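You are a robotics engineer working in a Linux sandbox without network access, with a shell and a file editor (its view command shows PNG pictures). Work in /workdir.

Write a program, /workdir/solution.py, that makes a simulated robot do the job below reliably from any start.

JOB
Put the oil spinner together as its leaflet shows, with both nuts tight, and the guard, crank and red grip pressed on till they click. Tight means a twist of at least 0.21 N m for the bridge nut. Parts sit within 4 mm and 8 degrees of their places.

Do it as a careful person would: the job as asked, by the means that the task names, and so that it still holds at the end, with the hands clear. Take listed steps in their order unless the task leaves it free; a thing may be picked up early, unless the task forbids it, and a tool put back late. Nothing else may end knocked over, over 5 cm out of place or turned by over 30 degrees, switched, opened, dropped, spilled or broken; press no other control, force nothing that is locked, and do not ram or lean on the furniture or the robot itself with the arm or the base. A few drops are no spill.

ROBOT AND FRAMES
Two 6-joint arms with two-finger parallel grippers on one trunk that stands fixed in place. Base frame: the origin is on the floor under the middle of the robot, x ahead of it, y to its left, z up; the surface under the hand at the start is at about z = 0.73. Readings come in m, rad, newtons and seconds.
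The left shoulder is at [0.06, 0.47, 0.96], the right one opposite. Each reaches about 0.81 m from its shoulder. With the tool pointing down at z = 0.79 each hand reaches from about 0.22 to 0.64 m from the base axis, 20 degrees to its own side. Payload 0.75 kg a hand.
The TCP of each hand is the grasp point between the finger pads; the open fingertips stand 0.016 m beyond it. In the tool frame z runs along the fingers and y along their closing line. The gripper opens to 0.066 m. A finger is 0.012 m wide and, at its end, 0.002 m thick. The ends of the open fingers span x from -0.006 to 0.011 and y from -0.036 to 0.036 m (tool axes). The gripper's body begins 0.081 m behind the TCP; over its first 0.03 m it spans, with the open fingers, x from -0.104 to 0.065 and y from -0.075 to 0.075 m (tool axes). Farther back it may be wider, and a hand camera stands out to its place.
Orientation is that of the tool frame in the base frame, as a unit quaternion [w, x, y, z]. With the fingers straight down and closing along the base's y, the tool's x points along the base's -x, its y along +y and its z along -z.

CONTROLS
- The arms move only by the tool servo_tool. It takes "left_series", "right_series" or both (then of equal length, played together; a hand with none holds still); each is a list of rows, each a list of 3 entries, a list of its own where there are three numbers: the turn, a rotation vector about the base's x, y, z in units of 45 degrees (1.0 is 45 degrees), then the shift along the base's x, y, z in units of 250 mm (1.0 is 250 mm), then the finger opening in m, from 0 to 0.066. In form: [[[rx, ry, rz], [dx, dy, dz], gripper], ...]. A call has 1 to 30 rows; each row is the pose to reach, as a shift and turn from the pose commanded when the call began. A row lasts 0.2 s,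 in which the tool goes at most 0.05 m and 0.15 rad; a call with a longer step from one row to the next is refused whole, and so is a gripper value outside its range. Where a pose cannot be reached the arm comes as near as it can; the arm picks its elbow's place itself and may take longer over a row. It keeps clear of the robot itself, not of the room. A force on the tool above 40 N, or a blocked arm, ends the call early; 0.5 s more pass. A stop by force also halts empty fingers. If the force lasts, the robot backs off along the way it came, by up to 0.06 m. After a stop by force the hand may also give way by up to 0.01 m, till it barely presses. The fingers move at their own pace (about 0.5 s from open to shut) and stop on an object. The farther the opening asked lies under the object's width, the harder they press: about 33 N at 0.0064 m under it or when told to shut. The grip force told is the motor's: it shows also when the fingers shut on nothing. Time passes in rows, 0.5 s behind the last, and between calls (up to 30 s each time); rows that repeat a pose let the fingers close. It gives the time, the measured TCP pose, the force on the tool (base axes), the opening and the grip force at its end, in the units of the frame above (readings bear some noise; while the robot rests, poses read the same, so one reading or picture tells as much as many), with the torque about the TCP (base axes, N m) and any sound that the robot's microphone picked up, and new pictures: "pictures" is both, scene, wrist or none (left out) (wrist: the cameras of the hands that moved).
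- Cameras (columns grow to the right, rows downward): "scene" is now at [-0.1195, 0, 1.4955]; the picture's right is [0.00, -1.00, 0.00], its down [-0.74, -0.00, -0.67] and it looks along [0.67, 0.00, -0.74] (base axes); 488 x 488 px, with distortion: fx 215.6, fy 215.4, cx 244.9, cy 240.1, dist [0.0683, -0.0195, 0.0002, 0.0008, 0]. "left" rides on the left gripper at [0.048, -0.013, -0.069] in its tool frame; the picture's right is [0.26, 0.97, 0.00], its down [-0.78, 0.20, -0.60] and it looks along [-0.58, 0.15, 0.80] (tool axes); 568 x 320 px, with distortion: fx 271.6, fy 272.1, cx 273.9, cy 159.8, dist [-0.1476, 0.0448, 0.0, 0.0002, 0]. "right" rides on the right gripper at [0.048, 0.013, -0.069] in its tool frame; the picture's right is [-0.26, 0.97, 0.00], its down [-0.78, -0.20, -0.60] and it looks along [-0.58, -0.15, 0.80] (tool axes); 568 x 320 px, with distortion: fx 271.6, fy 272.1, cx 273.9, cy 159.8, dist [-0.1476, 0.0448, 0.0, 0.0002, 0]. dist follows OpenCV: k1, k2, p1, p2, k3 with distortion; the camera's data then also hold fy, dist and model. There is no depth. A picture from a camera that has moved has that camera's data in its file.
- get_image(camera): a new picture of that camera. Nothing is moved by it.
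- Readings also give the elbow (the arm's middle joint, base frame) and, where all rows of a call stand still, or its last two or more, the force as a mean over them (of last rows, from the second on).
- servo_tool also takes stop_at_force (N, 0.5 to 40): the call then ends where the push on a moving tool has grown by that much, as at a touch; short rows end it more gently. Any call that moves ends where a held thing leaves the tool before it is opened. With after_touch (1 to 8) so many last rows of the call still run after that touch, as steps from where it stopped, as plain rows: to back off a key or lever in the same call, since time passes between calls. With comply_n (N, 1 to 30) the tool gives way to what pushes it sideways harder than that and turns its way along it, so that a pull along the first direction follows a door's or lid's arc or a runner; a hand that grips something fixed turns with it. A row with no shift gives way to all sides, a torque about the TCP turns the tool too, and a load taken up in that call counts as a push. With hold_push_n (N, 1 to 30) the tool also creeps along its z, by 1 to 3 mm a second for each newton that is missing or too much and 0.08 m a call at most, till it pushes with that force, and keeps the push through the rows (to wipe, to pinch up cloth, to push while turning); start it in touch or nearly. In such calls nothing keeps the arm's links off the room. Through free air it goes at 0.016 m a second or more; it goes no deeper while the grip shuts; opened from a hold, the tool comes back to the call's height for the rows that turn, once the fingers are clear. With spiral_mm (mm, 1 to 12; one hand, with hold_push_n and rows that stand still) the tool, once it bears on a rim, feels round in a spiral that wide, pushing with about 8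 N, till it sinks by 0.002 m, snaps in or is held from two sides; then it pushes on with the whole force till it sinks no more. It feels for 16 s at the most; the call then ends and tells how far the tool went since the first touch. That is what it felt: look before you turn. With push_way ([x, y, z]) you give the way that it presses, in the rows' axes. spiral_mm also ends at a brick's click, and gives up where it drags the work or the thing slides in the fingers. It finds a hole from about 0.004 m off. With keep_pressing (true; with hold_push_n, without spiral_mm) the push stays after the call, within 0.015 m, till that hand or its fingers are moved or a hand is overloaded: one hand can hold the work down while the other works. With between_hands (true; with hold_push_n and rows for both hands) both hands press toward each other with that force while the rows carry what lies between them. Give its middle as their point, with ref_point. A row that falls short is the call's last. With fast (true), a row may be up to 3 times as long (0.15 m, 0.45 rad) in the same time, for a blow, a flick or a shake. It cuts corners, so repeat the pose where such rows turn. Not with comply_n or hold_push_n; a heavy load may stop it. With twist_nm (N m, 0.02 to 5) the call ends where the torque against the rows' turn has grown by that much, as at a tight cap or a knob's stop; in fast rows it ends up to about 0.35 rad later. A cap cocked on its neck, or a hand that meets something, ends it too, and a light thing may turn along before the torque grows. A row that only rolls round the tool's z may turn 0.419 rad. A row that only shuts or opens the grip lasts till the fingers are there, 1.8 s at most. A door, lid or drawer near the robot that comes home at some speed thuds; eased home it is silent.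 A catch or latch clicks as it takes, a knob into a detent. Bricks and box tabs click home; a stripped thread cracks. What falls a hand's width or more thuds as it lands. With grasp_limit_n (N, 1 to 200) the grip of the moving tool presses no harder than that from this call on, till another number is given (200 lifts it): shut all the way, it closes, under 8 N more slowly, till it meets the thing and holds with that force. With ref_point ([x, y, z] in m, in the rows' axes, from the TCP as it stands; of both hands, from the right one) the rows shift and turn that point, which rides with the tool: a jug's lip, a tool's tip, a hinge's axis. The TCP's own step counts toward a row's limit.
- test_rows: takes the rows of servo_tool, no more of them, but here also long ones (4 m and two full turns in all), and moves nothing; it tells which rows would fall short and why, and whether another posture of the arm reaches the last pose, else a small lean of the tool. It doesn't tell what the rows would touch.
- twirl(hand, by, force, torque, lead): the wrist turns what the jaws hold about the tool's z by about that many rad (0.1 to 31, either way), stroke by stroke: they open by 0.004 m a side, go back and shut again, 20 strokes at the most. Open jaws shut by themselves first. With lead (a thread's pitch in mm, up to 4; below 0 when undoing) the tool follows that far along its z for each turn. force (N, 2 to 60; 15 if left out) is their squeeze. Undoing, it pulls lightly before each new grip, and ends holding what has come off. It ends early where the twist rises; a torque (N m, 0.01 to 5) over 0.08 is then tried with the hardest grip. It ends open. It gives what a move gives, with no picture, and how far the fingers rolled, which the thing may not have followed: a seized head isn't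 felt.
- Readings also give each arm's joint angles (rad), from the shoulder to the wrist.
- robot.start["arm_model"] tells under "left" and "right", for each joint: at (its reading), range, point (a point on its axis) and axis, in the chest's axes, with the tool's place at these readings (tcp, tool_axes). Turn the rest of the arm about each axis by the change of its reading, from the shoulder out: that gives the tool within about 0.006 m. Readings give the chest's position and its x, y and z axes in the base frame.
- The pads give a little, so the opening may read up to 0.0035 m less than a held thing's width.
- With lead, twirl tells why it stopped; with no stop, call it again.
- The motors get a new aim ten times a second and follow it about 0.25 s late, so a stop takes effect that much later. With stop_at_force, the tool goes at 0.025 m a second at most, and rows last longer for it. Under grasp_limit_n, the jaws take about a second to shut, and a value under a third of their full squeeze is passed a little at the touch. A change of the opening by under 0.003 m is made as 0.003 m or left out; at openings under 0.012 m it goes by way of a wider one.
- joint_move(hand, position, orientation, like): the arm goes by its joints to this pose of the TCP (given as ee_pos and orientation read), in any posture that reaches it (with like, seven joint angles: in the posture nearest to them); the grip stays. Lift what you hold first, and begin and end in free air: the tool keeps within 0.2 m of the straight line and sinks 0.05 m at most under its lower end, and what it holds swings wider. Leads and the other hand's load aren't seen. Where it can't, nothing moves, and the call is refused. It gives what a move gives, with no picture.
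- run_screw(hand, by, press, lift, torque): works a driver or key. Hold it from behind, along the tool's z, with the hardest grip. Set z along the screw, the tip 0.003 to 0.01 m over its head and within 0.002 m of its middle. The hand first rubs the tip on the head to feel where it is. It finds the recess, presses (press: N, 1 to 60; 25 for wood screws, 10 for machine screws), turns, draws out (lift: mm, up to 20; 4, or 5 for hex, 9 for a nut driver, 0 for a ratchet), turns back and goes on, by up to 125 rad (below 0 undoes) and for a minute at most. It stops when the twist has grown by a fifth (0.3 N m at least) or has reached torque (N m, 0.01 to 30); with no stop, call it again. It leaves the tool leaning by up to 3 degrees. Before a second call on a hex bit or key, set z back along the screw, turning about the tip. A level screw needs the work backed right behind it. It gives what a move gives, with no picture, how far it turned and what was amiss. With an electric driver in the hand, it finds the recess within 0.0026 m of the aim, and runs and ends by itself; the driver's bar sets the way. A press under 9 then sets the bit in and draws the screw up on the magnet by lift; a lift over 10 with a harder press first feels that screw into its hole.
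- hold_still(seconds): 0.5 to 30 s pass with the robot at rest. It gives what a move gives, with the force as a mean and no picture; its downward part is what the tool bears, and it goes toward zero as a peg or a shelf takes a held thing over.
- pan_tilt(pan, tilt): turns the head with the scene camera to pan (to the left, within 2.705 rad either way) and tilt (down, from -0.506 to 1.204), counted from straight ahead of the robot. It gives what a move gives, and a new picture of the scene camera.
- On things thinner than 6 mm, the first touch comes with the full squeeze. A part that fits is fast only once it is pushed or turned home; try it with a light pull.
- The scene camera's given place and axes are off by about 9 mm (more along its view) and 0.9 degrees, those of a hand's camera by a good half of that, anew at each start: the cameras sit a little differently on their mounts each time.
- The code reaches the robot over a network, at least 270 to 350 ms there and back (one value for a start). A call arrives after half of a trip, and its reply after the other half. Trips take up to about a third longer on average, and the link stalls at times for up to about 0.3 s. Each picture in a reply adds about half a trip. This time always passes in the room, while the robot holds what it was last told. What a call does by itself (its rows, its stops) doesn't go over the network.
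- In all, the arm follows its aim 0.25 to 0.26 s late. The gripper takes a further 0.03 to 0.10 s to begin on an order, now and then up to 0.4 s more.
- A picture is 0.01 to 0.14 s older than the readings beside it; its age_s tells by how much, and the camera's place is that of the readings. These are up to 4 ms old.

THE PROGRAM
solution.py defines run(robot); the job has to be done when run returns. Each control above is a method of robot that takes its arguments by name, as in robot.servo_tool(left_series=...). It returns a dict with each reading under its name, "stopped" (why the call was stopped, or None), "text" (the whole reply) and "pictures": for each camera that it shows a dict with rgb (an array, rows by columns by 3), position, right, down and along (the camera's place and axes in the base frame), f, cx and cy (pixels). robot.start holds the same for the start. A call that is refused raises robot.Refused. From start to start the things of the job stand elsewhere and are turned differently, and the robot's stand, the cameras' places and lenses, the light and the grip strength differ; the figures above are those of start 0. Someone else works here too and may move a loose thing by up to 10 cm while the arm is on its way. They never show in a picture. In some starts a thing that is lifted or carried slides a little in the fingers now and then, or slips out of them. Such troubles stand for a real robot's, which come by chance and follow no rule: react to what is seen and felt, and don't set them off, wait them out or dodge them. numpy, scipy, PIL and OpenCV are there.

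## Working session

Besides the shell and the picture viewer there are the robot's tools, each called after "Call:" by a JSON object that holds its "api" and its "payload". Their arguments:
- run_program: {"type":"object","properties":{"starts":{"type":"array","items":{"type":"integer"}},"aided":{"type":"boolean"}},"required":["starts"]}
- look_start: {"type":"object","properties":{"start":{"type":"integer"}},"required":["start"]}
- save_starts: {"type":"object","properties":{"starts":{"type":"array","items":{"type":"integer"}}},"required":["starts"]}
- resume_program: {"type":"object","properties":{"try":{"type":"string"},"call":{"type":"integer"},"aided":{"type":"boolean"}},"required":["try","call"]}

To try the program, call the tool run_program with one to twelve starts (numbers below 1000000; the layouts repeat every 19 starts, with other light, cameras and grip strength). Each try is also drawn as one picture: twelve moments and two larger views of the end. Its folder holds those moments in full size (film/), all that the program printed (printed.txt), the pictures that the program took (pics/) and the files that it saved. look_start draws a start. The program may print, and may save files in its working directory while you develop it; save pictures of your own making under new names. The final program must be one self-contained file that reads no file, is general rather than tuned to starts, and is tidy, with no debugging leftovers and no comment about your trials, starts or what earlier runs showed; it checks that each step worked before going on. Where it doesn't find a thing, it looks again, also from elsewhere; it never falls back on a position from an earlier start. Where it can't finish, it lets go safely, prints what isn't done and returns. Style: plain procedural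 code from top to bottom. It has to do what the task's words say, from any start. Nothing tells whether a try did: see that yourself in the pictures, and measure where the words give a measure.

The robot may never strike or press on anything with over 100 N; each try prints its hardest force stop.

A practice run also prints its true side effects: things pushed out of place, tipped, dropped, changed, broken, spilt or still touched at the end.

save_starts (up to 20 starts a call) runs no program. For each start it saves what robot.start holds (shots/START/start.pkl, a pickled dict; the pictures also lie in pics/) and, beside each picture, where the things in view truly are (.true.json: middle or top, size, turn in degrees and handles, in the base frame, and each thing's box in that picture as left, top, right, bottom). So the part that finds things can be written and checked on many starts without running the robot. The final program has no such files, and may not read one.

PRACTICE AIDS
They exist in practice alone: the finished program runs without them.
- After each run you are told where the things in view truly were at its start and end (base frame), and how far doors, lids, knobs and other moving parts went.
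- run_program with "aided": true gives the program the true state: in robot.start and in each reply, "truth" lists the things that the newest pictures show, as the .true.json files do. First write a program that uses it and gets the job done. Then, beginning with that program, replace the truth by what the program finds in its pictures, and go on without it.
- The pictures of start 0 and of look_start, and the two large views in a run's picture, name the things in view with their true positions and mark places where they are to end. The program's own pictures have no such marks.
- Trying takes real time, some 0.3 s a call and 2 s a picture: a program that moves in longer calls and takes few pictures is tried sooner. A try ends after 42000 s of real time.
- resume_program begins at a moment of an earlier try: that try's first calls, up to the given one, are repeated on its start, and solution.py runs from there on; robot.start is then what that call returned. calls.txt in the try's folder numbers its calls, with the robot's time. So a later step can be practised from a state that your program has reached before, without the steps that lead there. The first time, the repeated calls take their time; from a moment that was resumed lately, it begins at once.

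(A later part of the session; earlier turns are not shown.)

View /workdir/tmp/v.png

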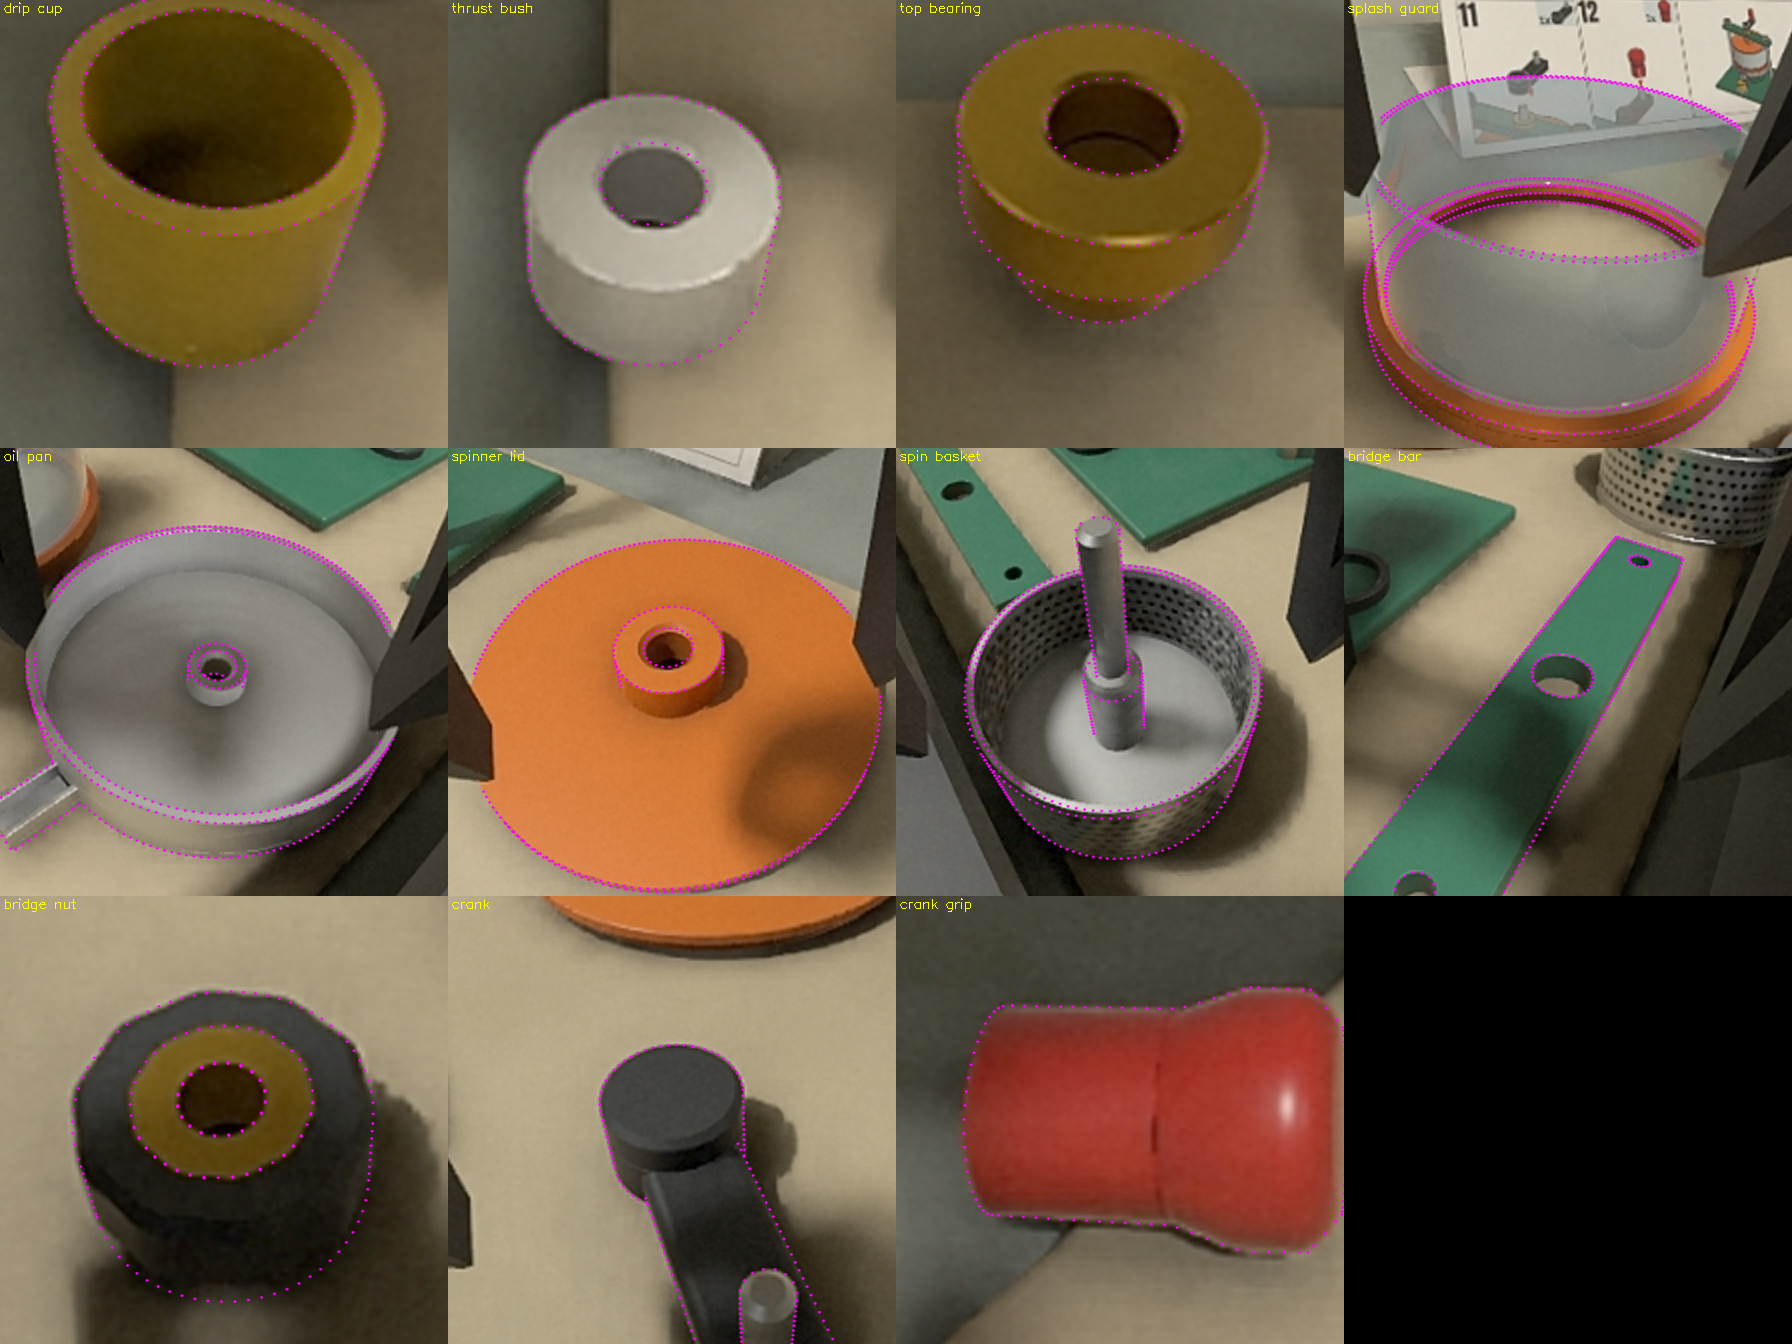

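```bash
cd /workdir && ls -la . src dev runs && cat src/a_math.py src/b_solids.py
```

```text
.:
total 48
drwxr-xr-x  9 agent agent 4096 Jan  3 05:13 .
drwxr-xr-x 22 root  root  4096 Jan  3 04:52 ..
drwxr-xr-x  2 agent agent 4096 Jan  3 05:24 dev
drwxr-xr-x  2 agent agent 4096 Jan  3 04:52 pics
drwxr-xr-x 11 agent agent 4096 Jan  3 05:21 runs
drwxr-xr-x 21 agent agent 4096 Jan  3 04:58 shots
-rw-r--r--  1 agent agent 5721 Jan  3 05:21 solution.py
drwxr-xr-x  2 agent agent 4096 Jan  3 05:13 src
drwxr-xr-x  3 agent agent 4096 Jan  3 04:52 start0
drwxr-xr-x  2 agent agent 4096 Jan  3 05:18 tmp

dev:
total 72
drwxr-xr-x 2 agent agent 4096 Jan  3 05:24 .
drwxr-xr-x 9 agent agent 4096 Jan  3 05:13 ..
-rw-r--r-- 1 agent agent 1472 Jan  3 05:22 cal_base.py
-rw-r--r-- 1 agent agent 4555 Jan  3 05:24 cal_parts.py
-rw-r--r-- 1 agent agent  435 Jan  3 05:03 crop.py
-rw-r--r-- 1 agent agent 5622 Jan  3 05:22 dv.py
-rw-r--r-- 1 agent agent  895 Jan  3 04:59 exp1.py
-rw-r--r-- 1 agent agent 2281 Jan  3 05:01 exp2.py
-rw-r--r-- 1 agent agent 1546 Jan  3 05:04 exp3.py
-rw-r--r-- 1 agent agent 1331 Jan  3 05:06 exp4.py
-rw-r--r-- 1 agent agent  904 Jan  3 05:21 exp5.py
-rw-r--r-- 1 agent agent 4817 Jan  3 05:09 lib0.py
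-rw-r--r-- 1 agent agent  688 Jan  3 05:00 mont.py
-rw-r--r-- 1 agent agent 1360 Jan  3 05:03 show.py
-rw-r--r-- 1 agent agent  290 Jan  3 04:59 up.py

runs:
total 44
drwxr-xr-x 11 agent agent 4096 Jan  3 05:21 .
drwxr-xr-x  9 agent agent 4096 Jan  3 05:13 ..
drwxr-xr-x  3 agent agent 4096 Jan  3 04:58 002_start1
drwxr-xr-x  4 agent agent 4096 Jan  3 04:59 003_start0
drwxr-xr-x  4 agent agent 4096 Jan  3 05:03 004_start0
drwxr-xr-x  4 agent agent 4096 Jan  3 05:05 005_start0
drwxr-xr-x  4 agent agent 4096 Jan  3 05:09 006_start0
drwxr-xr-x  4 agent agent 4096 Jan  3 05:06 006_start21
drwxr-xr-x  4 agent agent 4096 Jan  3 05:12 007_start21
drwxr-xr-x  4 agent agent 4096 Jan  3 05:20 008_start2
drwxr-xr-x  4 agent agent 4096 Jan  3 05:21 009_start2

src:
total 32
drwxr-xr-x 2 agent agent 4096 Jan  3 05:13 .
drwxr-xr-x 9 agent agent 4096 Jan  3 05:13 ..
-rw-r--r-- 1 agent agent 2123 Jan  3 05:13 a_math.py
-rw-r--r-- 1 agent agent 5948 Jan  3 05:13 b_solids.py
-rw-r--r-- 1 agent agent 9881 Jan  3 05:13 d_vision.py
"""Puts the oil spinner together with two soft arms, guided by the hand cameras.

Every part has a small solid model. The models' outlines are fitted to the pictures,
which gives the places of the parts, of the base and of the hands themselves.
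"""
import cv2
import numpy as np
from scipy.spatial.transform import Rotation

MM = 0.001
DEG = np.pi / 180
UP = np.array([0.0, 0.0, 1.0])
HANDS = ('left', 'right')
OTHER = {'left': 'right', 'right': 'left'}


# ---------------------------------------------------------------- frames

def unit(v):
    return v / np.maximum(np.linalg.norm(v, axis=-1, keepdims=True), 1e-12)


def rot(vector):
    return cv2.Rodrigues(np.array(vector, float))[0]


def rotvec(matrix):
    return Rotation.from_matrix(matrix[:3, :3]).as_rotvec()


def frame(place=(0, 0, 0), turn=(0, 0, 0)):
    """A 4 x 4 pose from a place and a rotation (vector or matrix)."""
    pose = np.eye(4)
    pose[:3, :3] = turn if np.ndim(turn) == 2 else rot(turn)
    pose[:3, 3] = place
    return pose


def about_x(angle):
    return frame(turn=(angle, 0, 0))


def about_y(angle):
    return frame(turn=(0, angle, 0))


def about_z(angle):
    return frame(turn=(0, 0, angle))


def inverse(pose):
    return frame(-pose[:3, :3].T @ pose[:3, 3], pose[:3, :3].T)


def carry(pose, points):
    return np.asarray(points) @ pose[:3, :3].T + pose[:3, 3]


def nudged(pose, shift=(0, 0, 0), turn=(0, 0, 0), pivot=None):
    """The pose turned about a pivot (its own origin if none) and shifted, in the outer frame's axes."""
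    pivot = pose[:3, 3] if pivot is None else pivot
    matrix = rot(turn)
    return frame(pivot + matrix @ (pose[:3, 3] - pivot) + shift, matrix @ pose[:3, :3])


def raised(pose, height):
    return frame(pose[:3, 3] + UP * height, pose[:3, :3])


def turn_onto(a, b):
    """The shortest rotation vector that takes direction a to direction b."""
    axis = np.cross(a, b)
    return unit(axis + [1e-12, 0, 0]) * np.arctan2(np.linalg.norm(axis), np.dot(a, b))


def bearing_of(v):
    return np.arctan2(v[1], v[0])


def wrapped(angle):
    return (angle + np.pi) % (2 * np.pi) - np.pi


# ---------------------------------------------------------------- solid models

FACES = np.array([[0, 3, 2, 1], [4, 5, 6, 7], [0, 1, 5, 4], [1, 2, 6, 5], [2, 3, 7, 6], [3, 0, 4, 7]])
BLOCK_EDGES = [(0, 1, 0, 2), (1, 2, 0, 3), (2, 3, 0, 4), (3, 0, 0, 5), (4, 5, 1, 2), (5, 6, 1, 3),
               (6, 7, 1, 4), (7, 4, 1, 5), (0, 4, 5, 2), (1, 5, 2, 3), (2, 6, 3, 4), (3, 7, 4, 5)]


def lathe(colour, profile, x=0.0, y=0.0, kind='solid'):
    """A round solid from its (radius, height) corners in mm, counter-clockwise."""
    corners = np.array(profile, float) * MM
    step = np.roll(corners, -1, 0) - corners
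    return {'colour': colour, 'kind': kind, 'corners': corners, 'at': np.array([x, y, 0]) * MM,
            'normals': unit(np.stack([step[:, 1], -step[:, 0]], 1))}


def tube(colour, inner, outer, low, high, x=0.0, y=0.0, bevel=0.0, kind='solid'):
    top = [(outer, high - bevel), (outer - bevel, high)] if bevel else [(outer, high)]
    return lathe(colour, [(inner, low), (outer, low)] + top + [(inner, high)], x, y, kind)


def block(colour, bottom, low, high, top=None, edges=BLOCK_EDGES):
    """A six-sided solid between two rectangles (x0, x1, y0, y1), in mm."""
    points = np.array([(r[i], r[j], z) for r, z in ((bottom, low), (top or bottom, high))
                       for i, j in ((0, 2), (1, 2), (1, 3), (0, 3))], float) * MM
    quads = points[FACES]
    normals = unit(np.cross(quads[:, 2] - quads[:, 0], quads[:, 3] - quads[:, 1]))
    return {'colour': colour, 'kind': 'solid', 'points': points, 'normals': normals,
            'offsets': np.sum(normals * quads[:, 0], 1), 'edges': edges}


def along(a, b, gap):
    count = max(1, int(np.linalg.norm(b - a) / gap))
    return a + np.outer((np.arange(count) + 0.5) / count, b - a)


def block_outline(solid, eye, gap):
    front = solid['normals'] @ eye > solid['offsets']
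    for i, j, f, g in solid['edges']:
        if front[f] != front[g]:
            a, b = solid['points'][i], solid['points'][j]
            yield (along(a, b, gap), unit(b - a), solid['normals'][f if front[f] else g],
                   solid['normals'][f] + solid['normals'][g], 1.0)


def lathe_outline(solid, eye, gap):
    corners, normals, at = solid['corners'], solid['normals'], solid['at']
    eye = eye - at
    for i, (r, z) in enumerate(corners):
        before, after = normals[i - 1], normals[i]
        bend = np.arctan2(before[0] * after[1] - before[1] * after[0], before @ after)
        if solid['kind'] == 'hole' and r > corners[0, 0]:
            continue
        if r > 0 and bend > 0.01:
            count = max(8, int(2 * np.pi * r / gap))
            angle = np.arange(count) * 2 * np.pi / count
            out = np.stack([np.cos(angle), np.sin(angle), 0 * angle], 1)
            points = out * r + UP * z
            n0, n1 = out * before[0] + UP * before[1], out * after[0] + UP * after[1]
            f0, f1 = np.sum(n0 * (eye - points), 1) > 0, np.sum(n1 * (eye - points), 1) > 0
            weight = np.where(f0 != f1, 1.0, 0.4 * (f0 & (bend > 1.2)))
            keep = weight > 0
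            yield ((points + at)[keep], np.cross(UP, out)[keep], (n0 * f0[:, None] + n1 * f1[:, None])[keep],
                   (n0 + n1)[keep], weight[keep])
        r1, z1 = corners[(i + 1) % len(corners)]
        if after[0] > 0.3 and abs(z1 - z) > 0.6 * gap:
            cosine = (after[0] * r + after[1] * (z - eye[2])) / (after[0] * np.hypot(eye[0], eye[1]) + 1e-12)
            for side in (-1, 1) if abs(cosine) < 1 else ():
                angle = bearing_of(eye) + side * np.arccos(cosine)
                out = np.array([np.cos(angle), np.sin(angle), 0])
                a, b, normal = at + out * r + UP * z, at + out * r1 + UP * z1, out * after[0] + UP * after[1]
                yield along(a, b, gap), unit(b - a), normal, normal, 1.0


def outline(model, eye, gap):
    """Rows of point, tangent, facing normal, outward direction, weight and colour along a model's edges."""
    rows = [np.zeros((0, 14))]
    for solid in model:
        for points, tangent, facing, outward, weight in (
                block_outline if 'points' in solid else lathe_outline)(solid, eye, gap):
            part = np.empty((len(points), 14))
            part[:, :3], part[:, 3:6], part[:, 6:9], part[:, 9:12] = points, tangent, facing, outward
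            part[:, 12], part[:, 13] = weight, COLOURS.index(solid['colour'])
            rows.append(part)
    return np.concatenate(rows)


def hidden_by(model, points, eye):
    """Which of the points the model hides from the eye (all in the model's frame)."""
    hidden = np.zeros(len(points), bool)
    ray = eye - points + 1e-9
    for solid in model:
        if solid['kind'] != 'solid':
            continue
        if 'points' in solid:
            speed = ray @ solid['normals'].T
            t = (solid['offsets'] - points @ solid['normals'].T) / speed
            hidden |= np.where(speed < 0, t, 0).max(1).clip(0) < np.where(speed > 0, t, 1).min(1).clip(None, 1)
            continue
        p = points - solid['at']
        a, b, c = (ray[:, :2] ** 2).sum(1), (ray[:, :2] * p[:, :2]).sum(1), (p[:, :2] ** 2).sum(1)
        for (r0, z0), (r1, z1) in zip(solid['corners'], np.roll(solid['corners'], -1, 0)):
            if z0 == z1:
                t = (z0 - p[:, 2]) / ray[:, 2]
                square = a * t * t + 2 * b * t + c
                hidden |= (t > 0) & (t < 1) & ((square - r0 * r0) * (square - r1 * r1) < 0)
            elif r0 + r1 > 0:
                slope = (r1 - r0) / (z1 - z0)
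                u, v = r0 + slope * (p[:, 2] - z0), slope * ray[:, 2]
                qa, qb = a - v * v, b - u * v
                disc = qb * qb - qa * (c - u * u)
                for sign in (-1, 1):
                    t = (sign * np.sqrt(np.abs(disc)) - qb) / qa
                    z = p[:, 2] + t * ray[:, 2]
                    hidden |= (disc > 0) & (t > 0) & (t < 1) & ((z - z0) * (z - z1) < 0)
    return hidden
```

```bash
cd /workdir && cat src/d_vision.py dev/lib0.py
```

```text
# ---------------------------------------------------------------- fitting models to pictures

def project(view, points):
    """Pixels of points given in the camera's frame."""
    k1, k2, p1, p2, k3 = view['dist']
    depth = np.maximum(points[..., 2], 1e-4)
    x, y = np.clip(points[..., 0] / depth, -1.8, 1.8), np.clip(points[..., 1] / depth, -1.8, 1.8)
    r2 = x * x + y * y
    gain = 1 + r2 * (k1 + r2 * (k2 + r2 * k3))
    return np.stack([x * gain + 2 * p1 * x * y + p2 * (r2 + 2 * x * x),
                     y * gain + p1 * (r2 + 2 * y * y) + 2 * p2 * x * y], -1) * view['focal'] + view['centre']


def ramp(value, low, high):
    return np.clip((value - low) / (high - low), 0, 1)


def colour_maps(image):
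    """How well each pixel suits each of COLOURS, from 0 to 1."""
    hue, sat, val = cv2.split(cv2.cvtColor(cv2.GaussianBlur(image, (0, 0), 0.8) + 2, cv2.COLOR_RGB2HSV))
    hue = np.where(hue > 300, hue - 360, hue)
    maps = {'grey': ramp(sat, 0.6, 0.4),
            'green': ramp(hue, 100, 125) * ramp(hue, 195, 175) * ramp(sat, 0.2, 0.35),
            'orange': ramp(hue, 8, 15) * ramp(hue, 38, 32) * ramp(sat, 0.5, 0.65),
            'yellow': ramp(hue, 28, 35) * ramp(hue, 70, 58) * ramp(sat, 0.55, 0.72),
            'red': ramp(hue, -20, -10) * ramp(hue, 16, 10) * ramp(sat, 0.5, 0.65),
            'black': ramp(val, 90, 50) * ramp(sat, 0.7, 0.5),
            'white': ramp(sat, 0.35, 0.22) * ramp(val, 50, 100)}
    return np.stack([maps[name] for name in COLOURS]).astype(np.float32)


def new_view(picture):
    image = picture['rgb'].astype(np.float32)
    return {'image': image, 'colours': colour_maps(image), 'maps': {}, 'open': np.ones(image.shape[:2], bool),
            'focal': np.array([picture['f'], picture.get('fy', picture['f'])]),
            'centre': np.array([picture['cx'], picture['cy']]), 'dist': picture.get('dist', np.zeros(5))}


def search_maps(view, spread):
    """Edge strength in eight directions, then the colour maps, smeared over about 'spread' pixels."""
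    if 'edges' not in view:
        soft = cv2.GaussianBlur(np.log(view['image'] + 20), (0, 0), 0.7)
        gx, gy = cv2.Sobel(soft, -1, 1, 0) / 8, cv2.Sobel(soft, -1, 0, 1) / 8
        xx, xy, yy = (gx * gx).sum(2), (gx * gy).sum(2), (gy * gy).sum(2)
        slope = [np.sqrt(np.abs(xx * np.cos(a) ** 2 + xy * np.sin(2 * a) + yy * np.sin(a) ** 2)).astype(np.float32)
                 for a in np.arange(8) * np.pi / 8]
        across = [np.maximum(slope[i] - 1.5 * slope[i - 4] - 0.005, 0) for i in range(8)]
        view['edges'] = [g / (g + 0.04) for g in across]
    if spread not in view['maps']:
        disc = cv2.getStructuringElement(cv2.MORPH_ELLIPSE, (2 * int(spread * 0.7) + 1,) * 2)
        edges = [cv2.GaussianBlur(cv2.dilate(e, disc), (0, 0), spread * 0.6) for e in view['edges']]
        edges = [e - 0.7 * cv2.blur(e, (int(6 * spread) + 9,) * 2) for e in edges]
        view['maps'][spread] = np.stack(edges + [cv2.GaussianBlur(c, (0, 0), spread * 0.6) for c in view['colours']])
    return view['maps'][spread]


def visible_edges(items, poses, gap_px):
    """For each item (view, model, weight) the edge points that its picture should show."""
    found = []
    for (view, model, weight), pose in zip(items, poses):
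        eye = inverse(pose)[:3, 3]
        rows = outline(model if weight else [], eye, gap_px * max(np.linalg.norm(eye), 0.07) / view['focal'][0])
        points = carry(pose, rows[:, :3])
        pixel = project(view, points)
        height, width = view['open'].shape
        keep = (points[:, 2] > 0.02) & (pixel > 4).all(1) & (pixel < (width - 5, height - 5)).all(1)
        keep[keep] = view['open'][pixel[keep, 1].astype(int), pixel[keep, 0].astype(int)]
        lifted = carry(pose, rows[:, :3] + rows[:, 6:9] * 0.3 * MM)
        for (other_view, other, _), other_pose in zip(items, poses):
            if other_view is view and keep.any():
                back = inverse(other_pose)
                keep[keep] = ~hidden_by(other, carry(back, lifted[keep]), back[:3, 3])
        rows, points, pixel = rows[keep], points[keep], pixel[keep]
        tangent = project(view, points + rows[:, 3:6] @ pose[:3, :3].T * 1e-4) - pixel
        outward = project(view, points + rows[:, 9:12] @ pose[:3, :3].T * 1e-4) - pixel
        normal = unit(tangent)[:, ::-1] * (1, -1)
        normal *= np.where(np.sum(normal * outward, 1) < 0, -1, 1)[:, None]
        length = np.linalg.norm(tangent, axis=1) * points[:, 2] / (1e-4 * view['focal'][0])
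        found.append({'points': rows[:, :3], 'pixel': pixel, 'normal': normal, 'colour': rows[:, 13].astype(int),
                      'weight': weight * rows[:, 12] * np.minimum(length, 1)})
    return found


def with_slopes(items, poses_of, x, gap_px):
    """The visible edges at x, each with the change of its pixel for a change of x."""
    found = visible_edges(items, poses_of(x), gap_px)
    varied = [poses_of(x + step) for step in np.eye(len(x)) * 0.01]
    for k, edges in enumerate(found):
        edges['slope'] = np.stack([project(items[k][0], carry(poses[k], edges['points'])) - edges['pixel']
                                   for poses in varied], 2) / 0.01
    return found


def coarse_fit(items, poses_of, x, spreads):
    """Random search, ever narrower, for the x at which edges and colours suit the pictures best."""
    random = np.random.default_rng(0)
    scatter = np.eye(len(x)) * 1.2
    for spread in spreads:
        found, origin = with_slopes(items, poses_of, x, 6), x
        total = sum(edges['weight'].sum() for edges in found) + 1e-9
        for _ in range(2):
            tries = x + random.standard_normal((900, len(x))) @ scatter.T
            tries[0] = x
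            score = -0.002 * (tries ** 2).sum(1)
            for (view, _, _), edges in zip(items, found):
                if not len(edges['pixel']):
                    continue
                maps = search_maps(view, spread)
                height, width = maps.shape[1:]
                shift = (tries - origin).T.astype(np.float32)
                u, v = [edges['pixel'][:, k, None].astype(np.float32) + 0.5
                        + edges['slope'][:, k].astype(np.float32) @ shift for k in (0, 1)]
                direction = np.round(np.arctan2(*edges['normal'].T[::-1]) / (np.pi / 8)).astype(int) % 8
                for layer, side, gain in ((direction, 0, 1.0), (8 + edges['colour'], -1, 0.5),
                                          (8 + edges['colour'], 1, -0.3)):
                    step = (edges['normal'] * side * (1.5 + 0.5 * spread)).astype(np.float32)
                    index = (np.clip(u + step[:, :1], 0, width - 1).astype(np.int32) + width * (
                        np.clip(v + step[:, 1:], 0, height - 1).astype(np.int32) + height * layer[:, None]))
                    score += gain * edges['weight'] @ maps.take(index) / total
            best = tries[np.argsort(-score)[:30]]
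            x = best[:6].mean(0)
            scatter = np.linalg.cholesky(0.8 * (best - x).T @ (best - x) / 30 + 0.2 * scatter @ scatter.T)
    return x


def nearest_edges(view, edges, reach):
    """Along each edge point's normal: the offset to the likeliest edge in the picture, and its clearness."""
    half = int(2.5 * reach) + 3
    steps = np.arange(-half, half + 0.1, 0.5)
    line = edges['pixel'][:, None] + edges['normal'][:, None] * steps[:, None]
    tangent = (edges['normal'][:, ::-1] * (1, -1))[:, None]
    strip = sum(cv2.remap(view['image'], (line + tangent * k).astype(np.float32), None, cv2.INTER_CUBIC,
                          borderMode=cv2.BORDER_REPLICATE) for k in (-1.2, 0, 1.2)) / 3
    change = strip[:, 3:] - strip[:, :-3]
    slope = np.sqrt((change ** 2).sum(2) + 3 * ((change - change.mean(2, keepdims=True)) ** 2).sum(2))
    left, mid, right = slope[:, :-2], slope[:, 1:-1], slope[:, 2:]
    offset = steps[2:-3] + 0.25 + np.clip(0.25 * (right - left) / np.maximum(2 * mid - left - right, 1e-6), -0.3, 0.3)
    floor = 5 + 0.08 * strip[:, 2:-3].mean(2)
    clear = mid ** 2 / (mid ** 2 + floor ** 2) * ((mid >= left) & (mid > right))
    pick = np.argmax(clear * mid ** 0.5 * np.exp(-0.5 * (offset / reach) ** 2), 1)[:, None]
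    return np.take_along_axis(offset, pick, 1)[:, 0], np.take_along_axis(clear, pick, 1)[:, 0]


def fit(items, poses_of, size, spreads=(6, 3, 1.5), start=None):
    """Finds the x (in units of its expected scatter) for which the items' outlines lie on the pictures' edges.

    poses_of(x) gives each item's pose in its camera's frame. Returns x, its covariance and, for each item,
    how much outline is in view, the share of it that lies on an edge and the share that has its colour.
    """
    x = coarse_fit(items, poses_of, np.zeros(size) if start is None else start, spreads)
    for reach in (2.5, 2.0, 1.5, 1.2, 1.2, 1.2):
        normal_matrix, pull, marks = np.eye(size), -x, []
        for (view, _, _), edges in zip(items, with_slopes(items, poses_of, x, 3)):
            amount = edges['weight'].sum()
            if amount < 1:
                marks.append({'amount': 0.0, 'edge': 0.0, 'colour': 0.0})
                continue
            offset, clear = nearest_edges(view, edges, reach)
            rows = np.einsum('ij,ijk->ik', edges['normal'], edges['slope'])
            weight = edges['weight'] * clear / (1 + (offset / (0.7 * reach)) ** 2) ** 2
            normal_matrix = normal_matrix + rows.T @ (rows * weight[:, None])
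            pull = pull + rows.T @ (weight * offset)
            u, v = np.round(edges['pixel'] - 2 * edges['normal']).astype(int).T
            marks.append({'amount': amount, 'edge': edges['weight'] @ (clear * np.exp(-0.5 * offset ** 2)) / amount,
                          'colour': edges['weight'] @ view['colours'][edges['colour'], v, u] / amount})
        x = x + np.linalg.solve(normal_matrix, pull)
    return x, np.linalg.inv(normal_matrix), marks

import numpy as np, cv2, pickle, time
from scipy.spatial.transform import Rotation as Rot

S = {}
DOWN = np.diag([-1.0, 1.0, -1.0])
LOG = []

def rv(v): return Rot.from_rotvec(v).as_matrix()
def vr(m): return Rot.from_matrix(m).as_rotvec()
def rz(a): return rv([0, 0, a])
def ry(a): return rv([0, a, 0])
def rx(a): return rv([a, 0, 0])
def quat_m(q): return Rot.from_quat([q[1], q[2], q[3], q[0]]).as_matrix()
def pose(h):
    r = S['r']
    return np.array(r[h + '_ee_pos']), quat_m(r[h + '_orientation'])

def take(r, tag=''):
    S['r'] = {**S.get('r', {}), **r}
    LOG.append(dict(tag=tag, r=r, cmd={h: (S['cmd'][h][0].copy(), S['cmd'][h][1].copy()) for h in S['cmd']} if 'cmd' in S else None))
    return r

def init(robot):
    S['robot'] = robot
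    take(robot.start)
    S['cmd'] = {h: pose(h) for h in ('left', 'right')}
    S['grip'] = {h: min(0.066, max(0, robot.start[h + '_opening'])) for h in ('left', 'right')}

def rows_to(h, p, R, g, v=0.04, w=0.13):
    p0, R0 = S['cmd'][h]
    d = np.array(p) - p0
    a = vr(R @ R0.T)
    n = int(max(1, np.ceil(np.linalg.norm(d) / v), np.ceil(np.linalg.norm(a) / w)))
    return [[list(a * (i / n) / (np.pi / 4)), list(d * (i / n) / 0.25), g] for i in range(1, n + 1)]

def move(h, p=None, R=None, g=None, v=0.04, w=0.13, hold=0, tag='', **kw):
    p0, R0 = S['cmd'][h]
    p = p0 if p is None else np.array(p, float)
    R = R0 if R is None else R
    g = S['grip'][h] if g is None else g
    rows = rows_to(h, p, R, g, v, w)
    rows += [rows[-1]] * hold
    r = S['robot'].servo_tool(**{h + '_series': rows}, **kw)
    S['cmd'][h] = (p, R); S['grip'][h] = g
    take(r, tag)
    if r['stopped']: print('STOPPED', r['stopped'])
    return r

def dump(name='log.pkl'):
    pickle.dump(LOG, open(name, 'wb'))

CAM_T = {'left': np.array([0.048, -0.013, -0.069]), 'right': np.array([0.048, 0.013, -0.069])}
CAM_R = {'left': np.array([[0.26, 0.97, 0], [-0.78, 0.2, -0.6], [-0.58, 0.15, 0.8]]).T,
         'right': np.array([[-0.26, 0.97, 0], [-0.78, -0.2, -0.6], [-0.58, -0.15, 0.8]]).T}

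SHOULDER = {'left': np.array([0.06, 0.47, 0.96]), 'right': np.array([0.06, -0.47, 0.96])}
L1, L2, L3, BEND = 0.3059, 0.3, 0.1997, 0.196
LO = np.array([-3.054, -1.815, 0.035, -3.054, -1.8326, -3.054]); HI = np.array([3.054, 1.2217, 3.1067, 3.054, 2.199, 3.054])
SIGN = {'left': np.array([-1, 1, 1, -1, 1, -1.0]), 'right': np.ones(6)}

def fk(h, q):
    q = np.array(q) * SIGN[h]
    A = rz(q[0])
    e = SHOULDER[h] + A @ ry(q[1] + BEND) @ [0, 0, L1]
    F = A @ ry(q[1] + q[2])
    w = e + F @ [0, 0, L2]
    R = F @ rz(q[3]) @ ry(q[4]) @ rz(q[5])
    return w + R[:, 2] * L3, R

def ik(h, p, R, flip=False):
    w = np.array(p) - R[:, 2] * L3 - SHOULDER[h]
    d = np.linalg.norm(w)
    if d > L1 + L2 - 1e-4: return None
    q0 = np.arctan2(w[1], w[0])
    bend = np.arccos((d * d - L1 * L1 - L2 * L2) / (2 * L1 * L2))
    a = np.arctan2(np.hypot(w[0], w[1]), w[2]) - np.arctan2(L2 * np.sin(bend), L1 + L2 * np.cos(bend))
    M = (rz(q0) @ ry(a + bend)).T @ R
    s = -1 if flip else 1
    q4 = s * np.arccos(np.clip(M[2, 2], -1, 1))
    return np.array([q0, a - BEND, bend + BEND, np.arctan2(s * M[1, 2], s * M[0, 2]), q4, np.arctan2(s * M[2, 1], -s * M[2, 0])]) * SIGN[h]

def joints(h, r=None):
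    return np.delete(np.array((r or S['r'])[h + '_joint angles']), 2)

def tool(az, tilt, roll=0):
    return rz(np.radians(az)) @ ry(-np.radians(tilt)) @ DOWN @ rz(np.radians(roll))

def look_pose(h, P, az, el, dist, up=14, roll=0):
    """camera looks at P along azimuth az, el below the horizon; P lies 'up' degrees over the picture's middle"""
    e = np.radians(el - up)
    along = np.array([np.cos(e), 0, -np.sin(e)]); right = np.array([0, 1.0, 0])
    C = np.stack([right, np.cross(along, right), along], 1)
    d = np.array([np.cos(np.radians(el)), 0, -np.sin(np.radians(el))])
    C = rz(np.radians(az)) @ rv(d * np.radians(roll)) @ C
    U, _, Vt = np.linalg.svd(CAM_R[h])
    R = C @ (U @ Vt).T
    c = np.array(P) - rz(np.radians(az)) @ d * dist
    return c - R @ CAM_T[h], R

def az_to(h, P):
    d = np.array(P) - SHOULDER[h]
    return np.degrees(np.arctan2(d[1], d[0]))

def ok(h, p, R):
    q = ik(h, p, R)
    return q is not None and np.all(q > LO + 0.03) and np.all(q < HI - 0.03) and q[2] > 0.33 and q[4] > 0.2

def goto(h, p, R, zs=0.97, **kw):
    if not ok(h, p, R):
        print('unreachable', h, p, ik(h, p, R)); return None
    p0, R0 = S['cmd'][h]
    if zs:
        if p0[2] < zs: move(h, [p0[0], p0[1], zs])
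        move(h, [p[0], p[1], max(zs, p[2])], R)
    r = move(h, p, R, **kw)
    for k in r:
        if 'out of reach' in k: print(k, r[k])
    return r

def look(h, P, el, dist, daz=0, zs=0.97, tag='', up=14):
    p, R = look_pose(h, P, az_to(h, P) + daz, el, dist, up)
    return goto(h, p, R, zs, pictures='wrist', hold=1, tag=tag)
```

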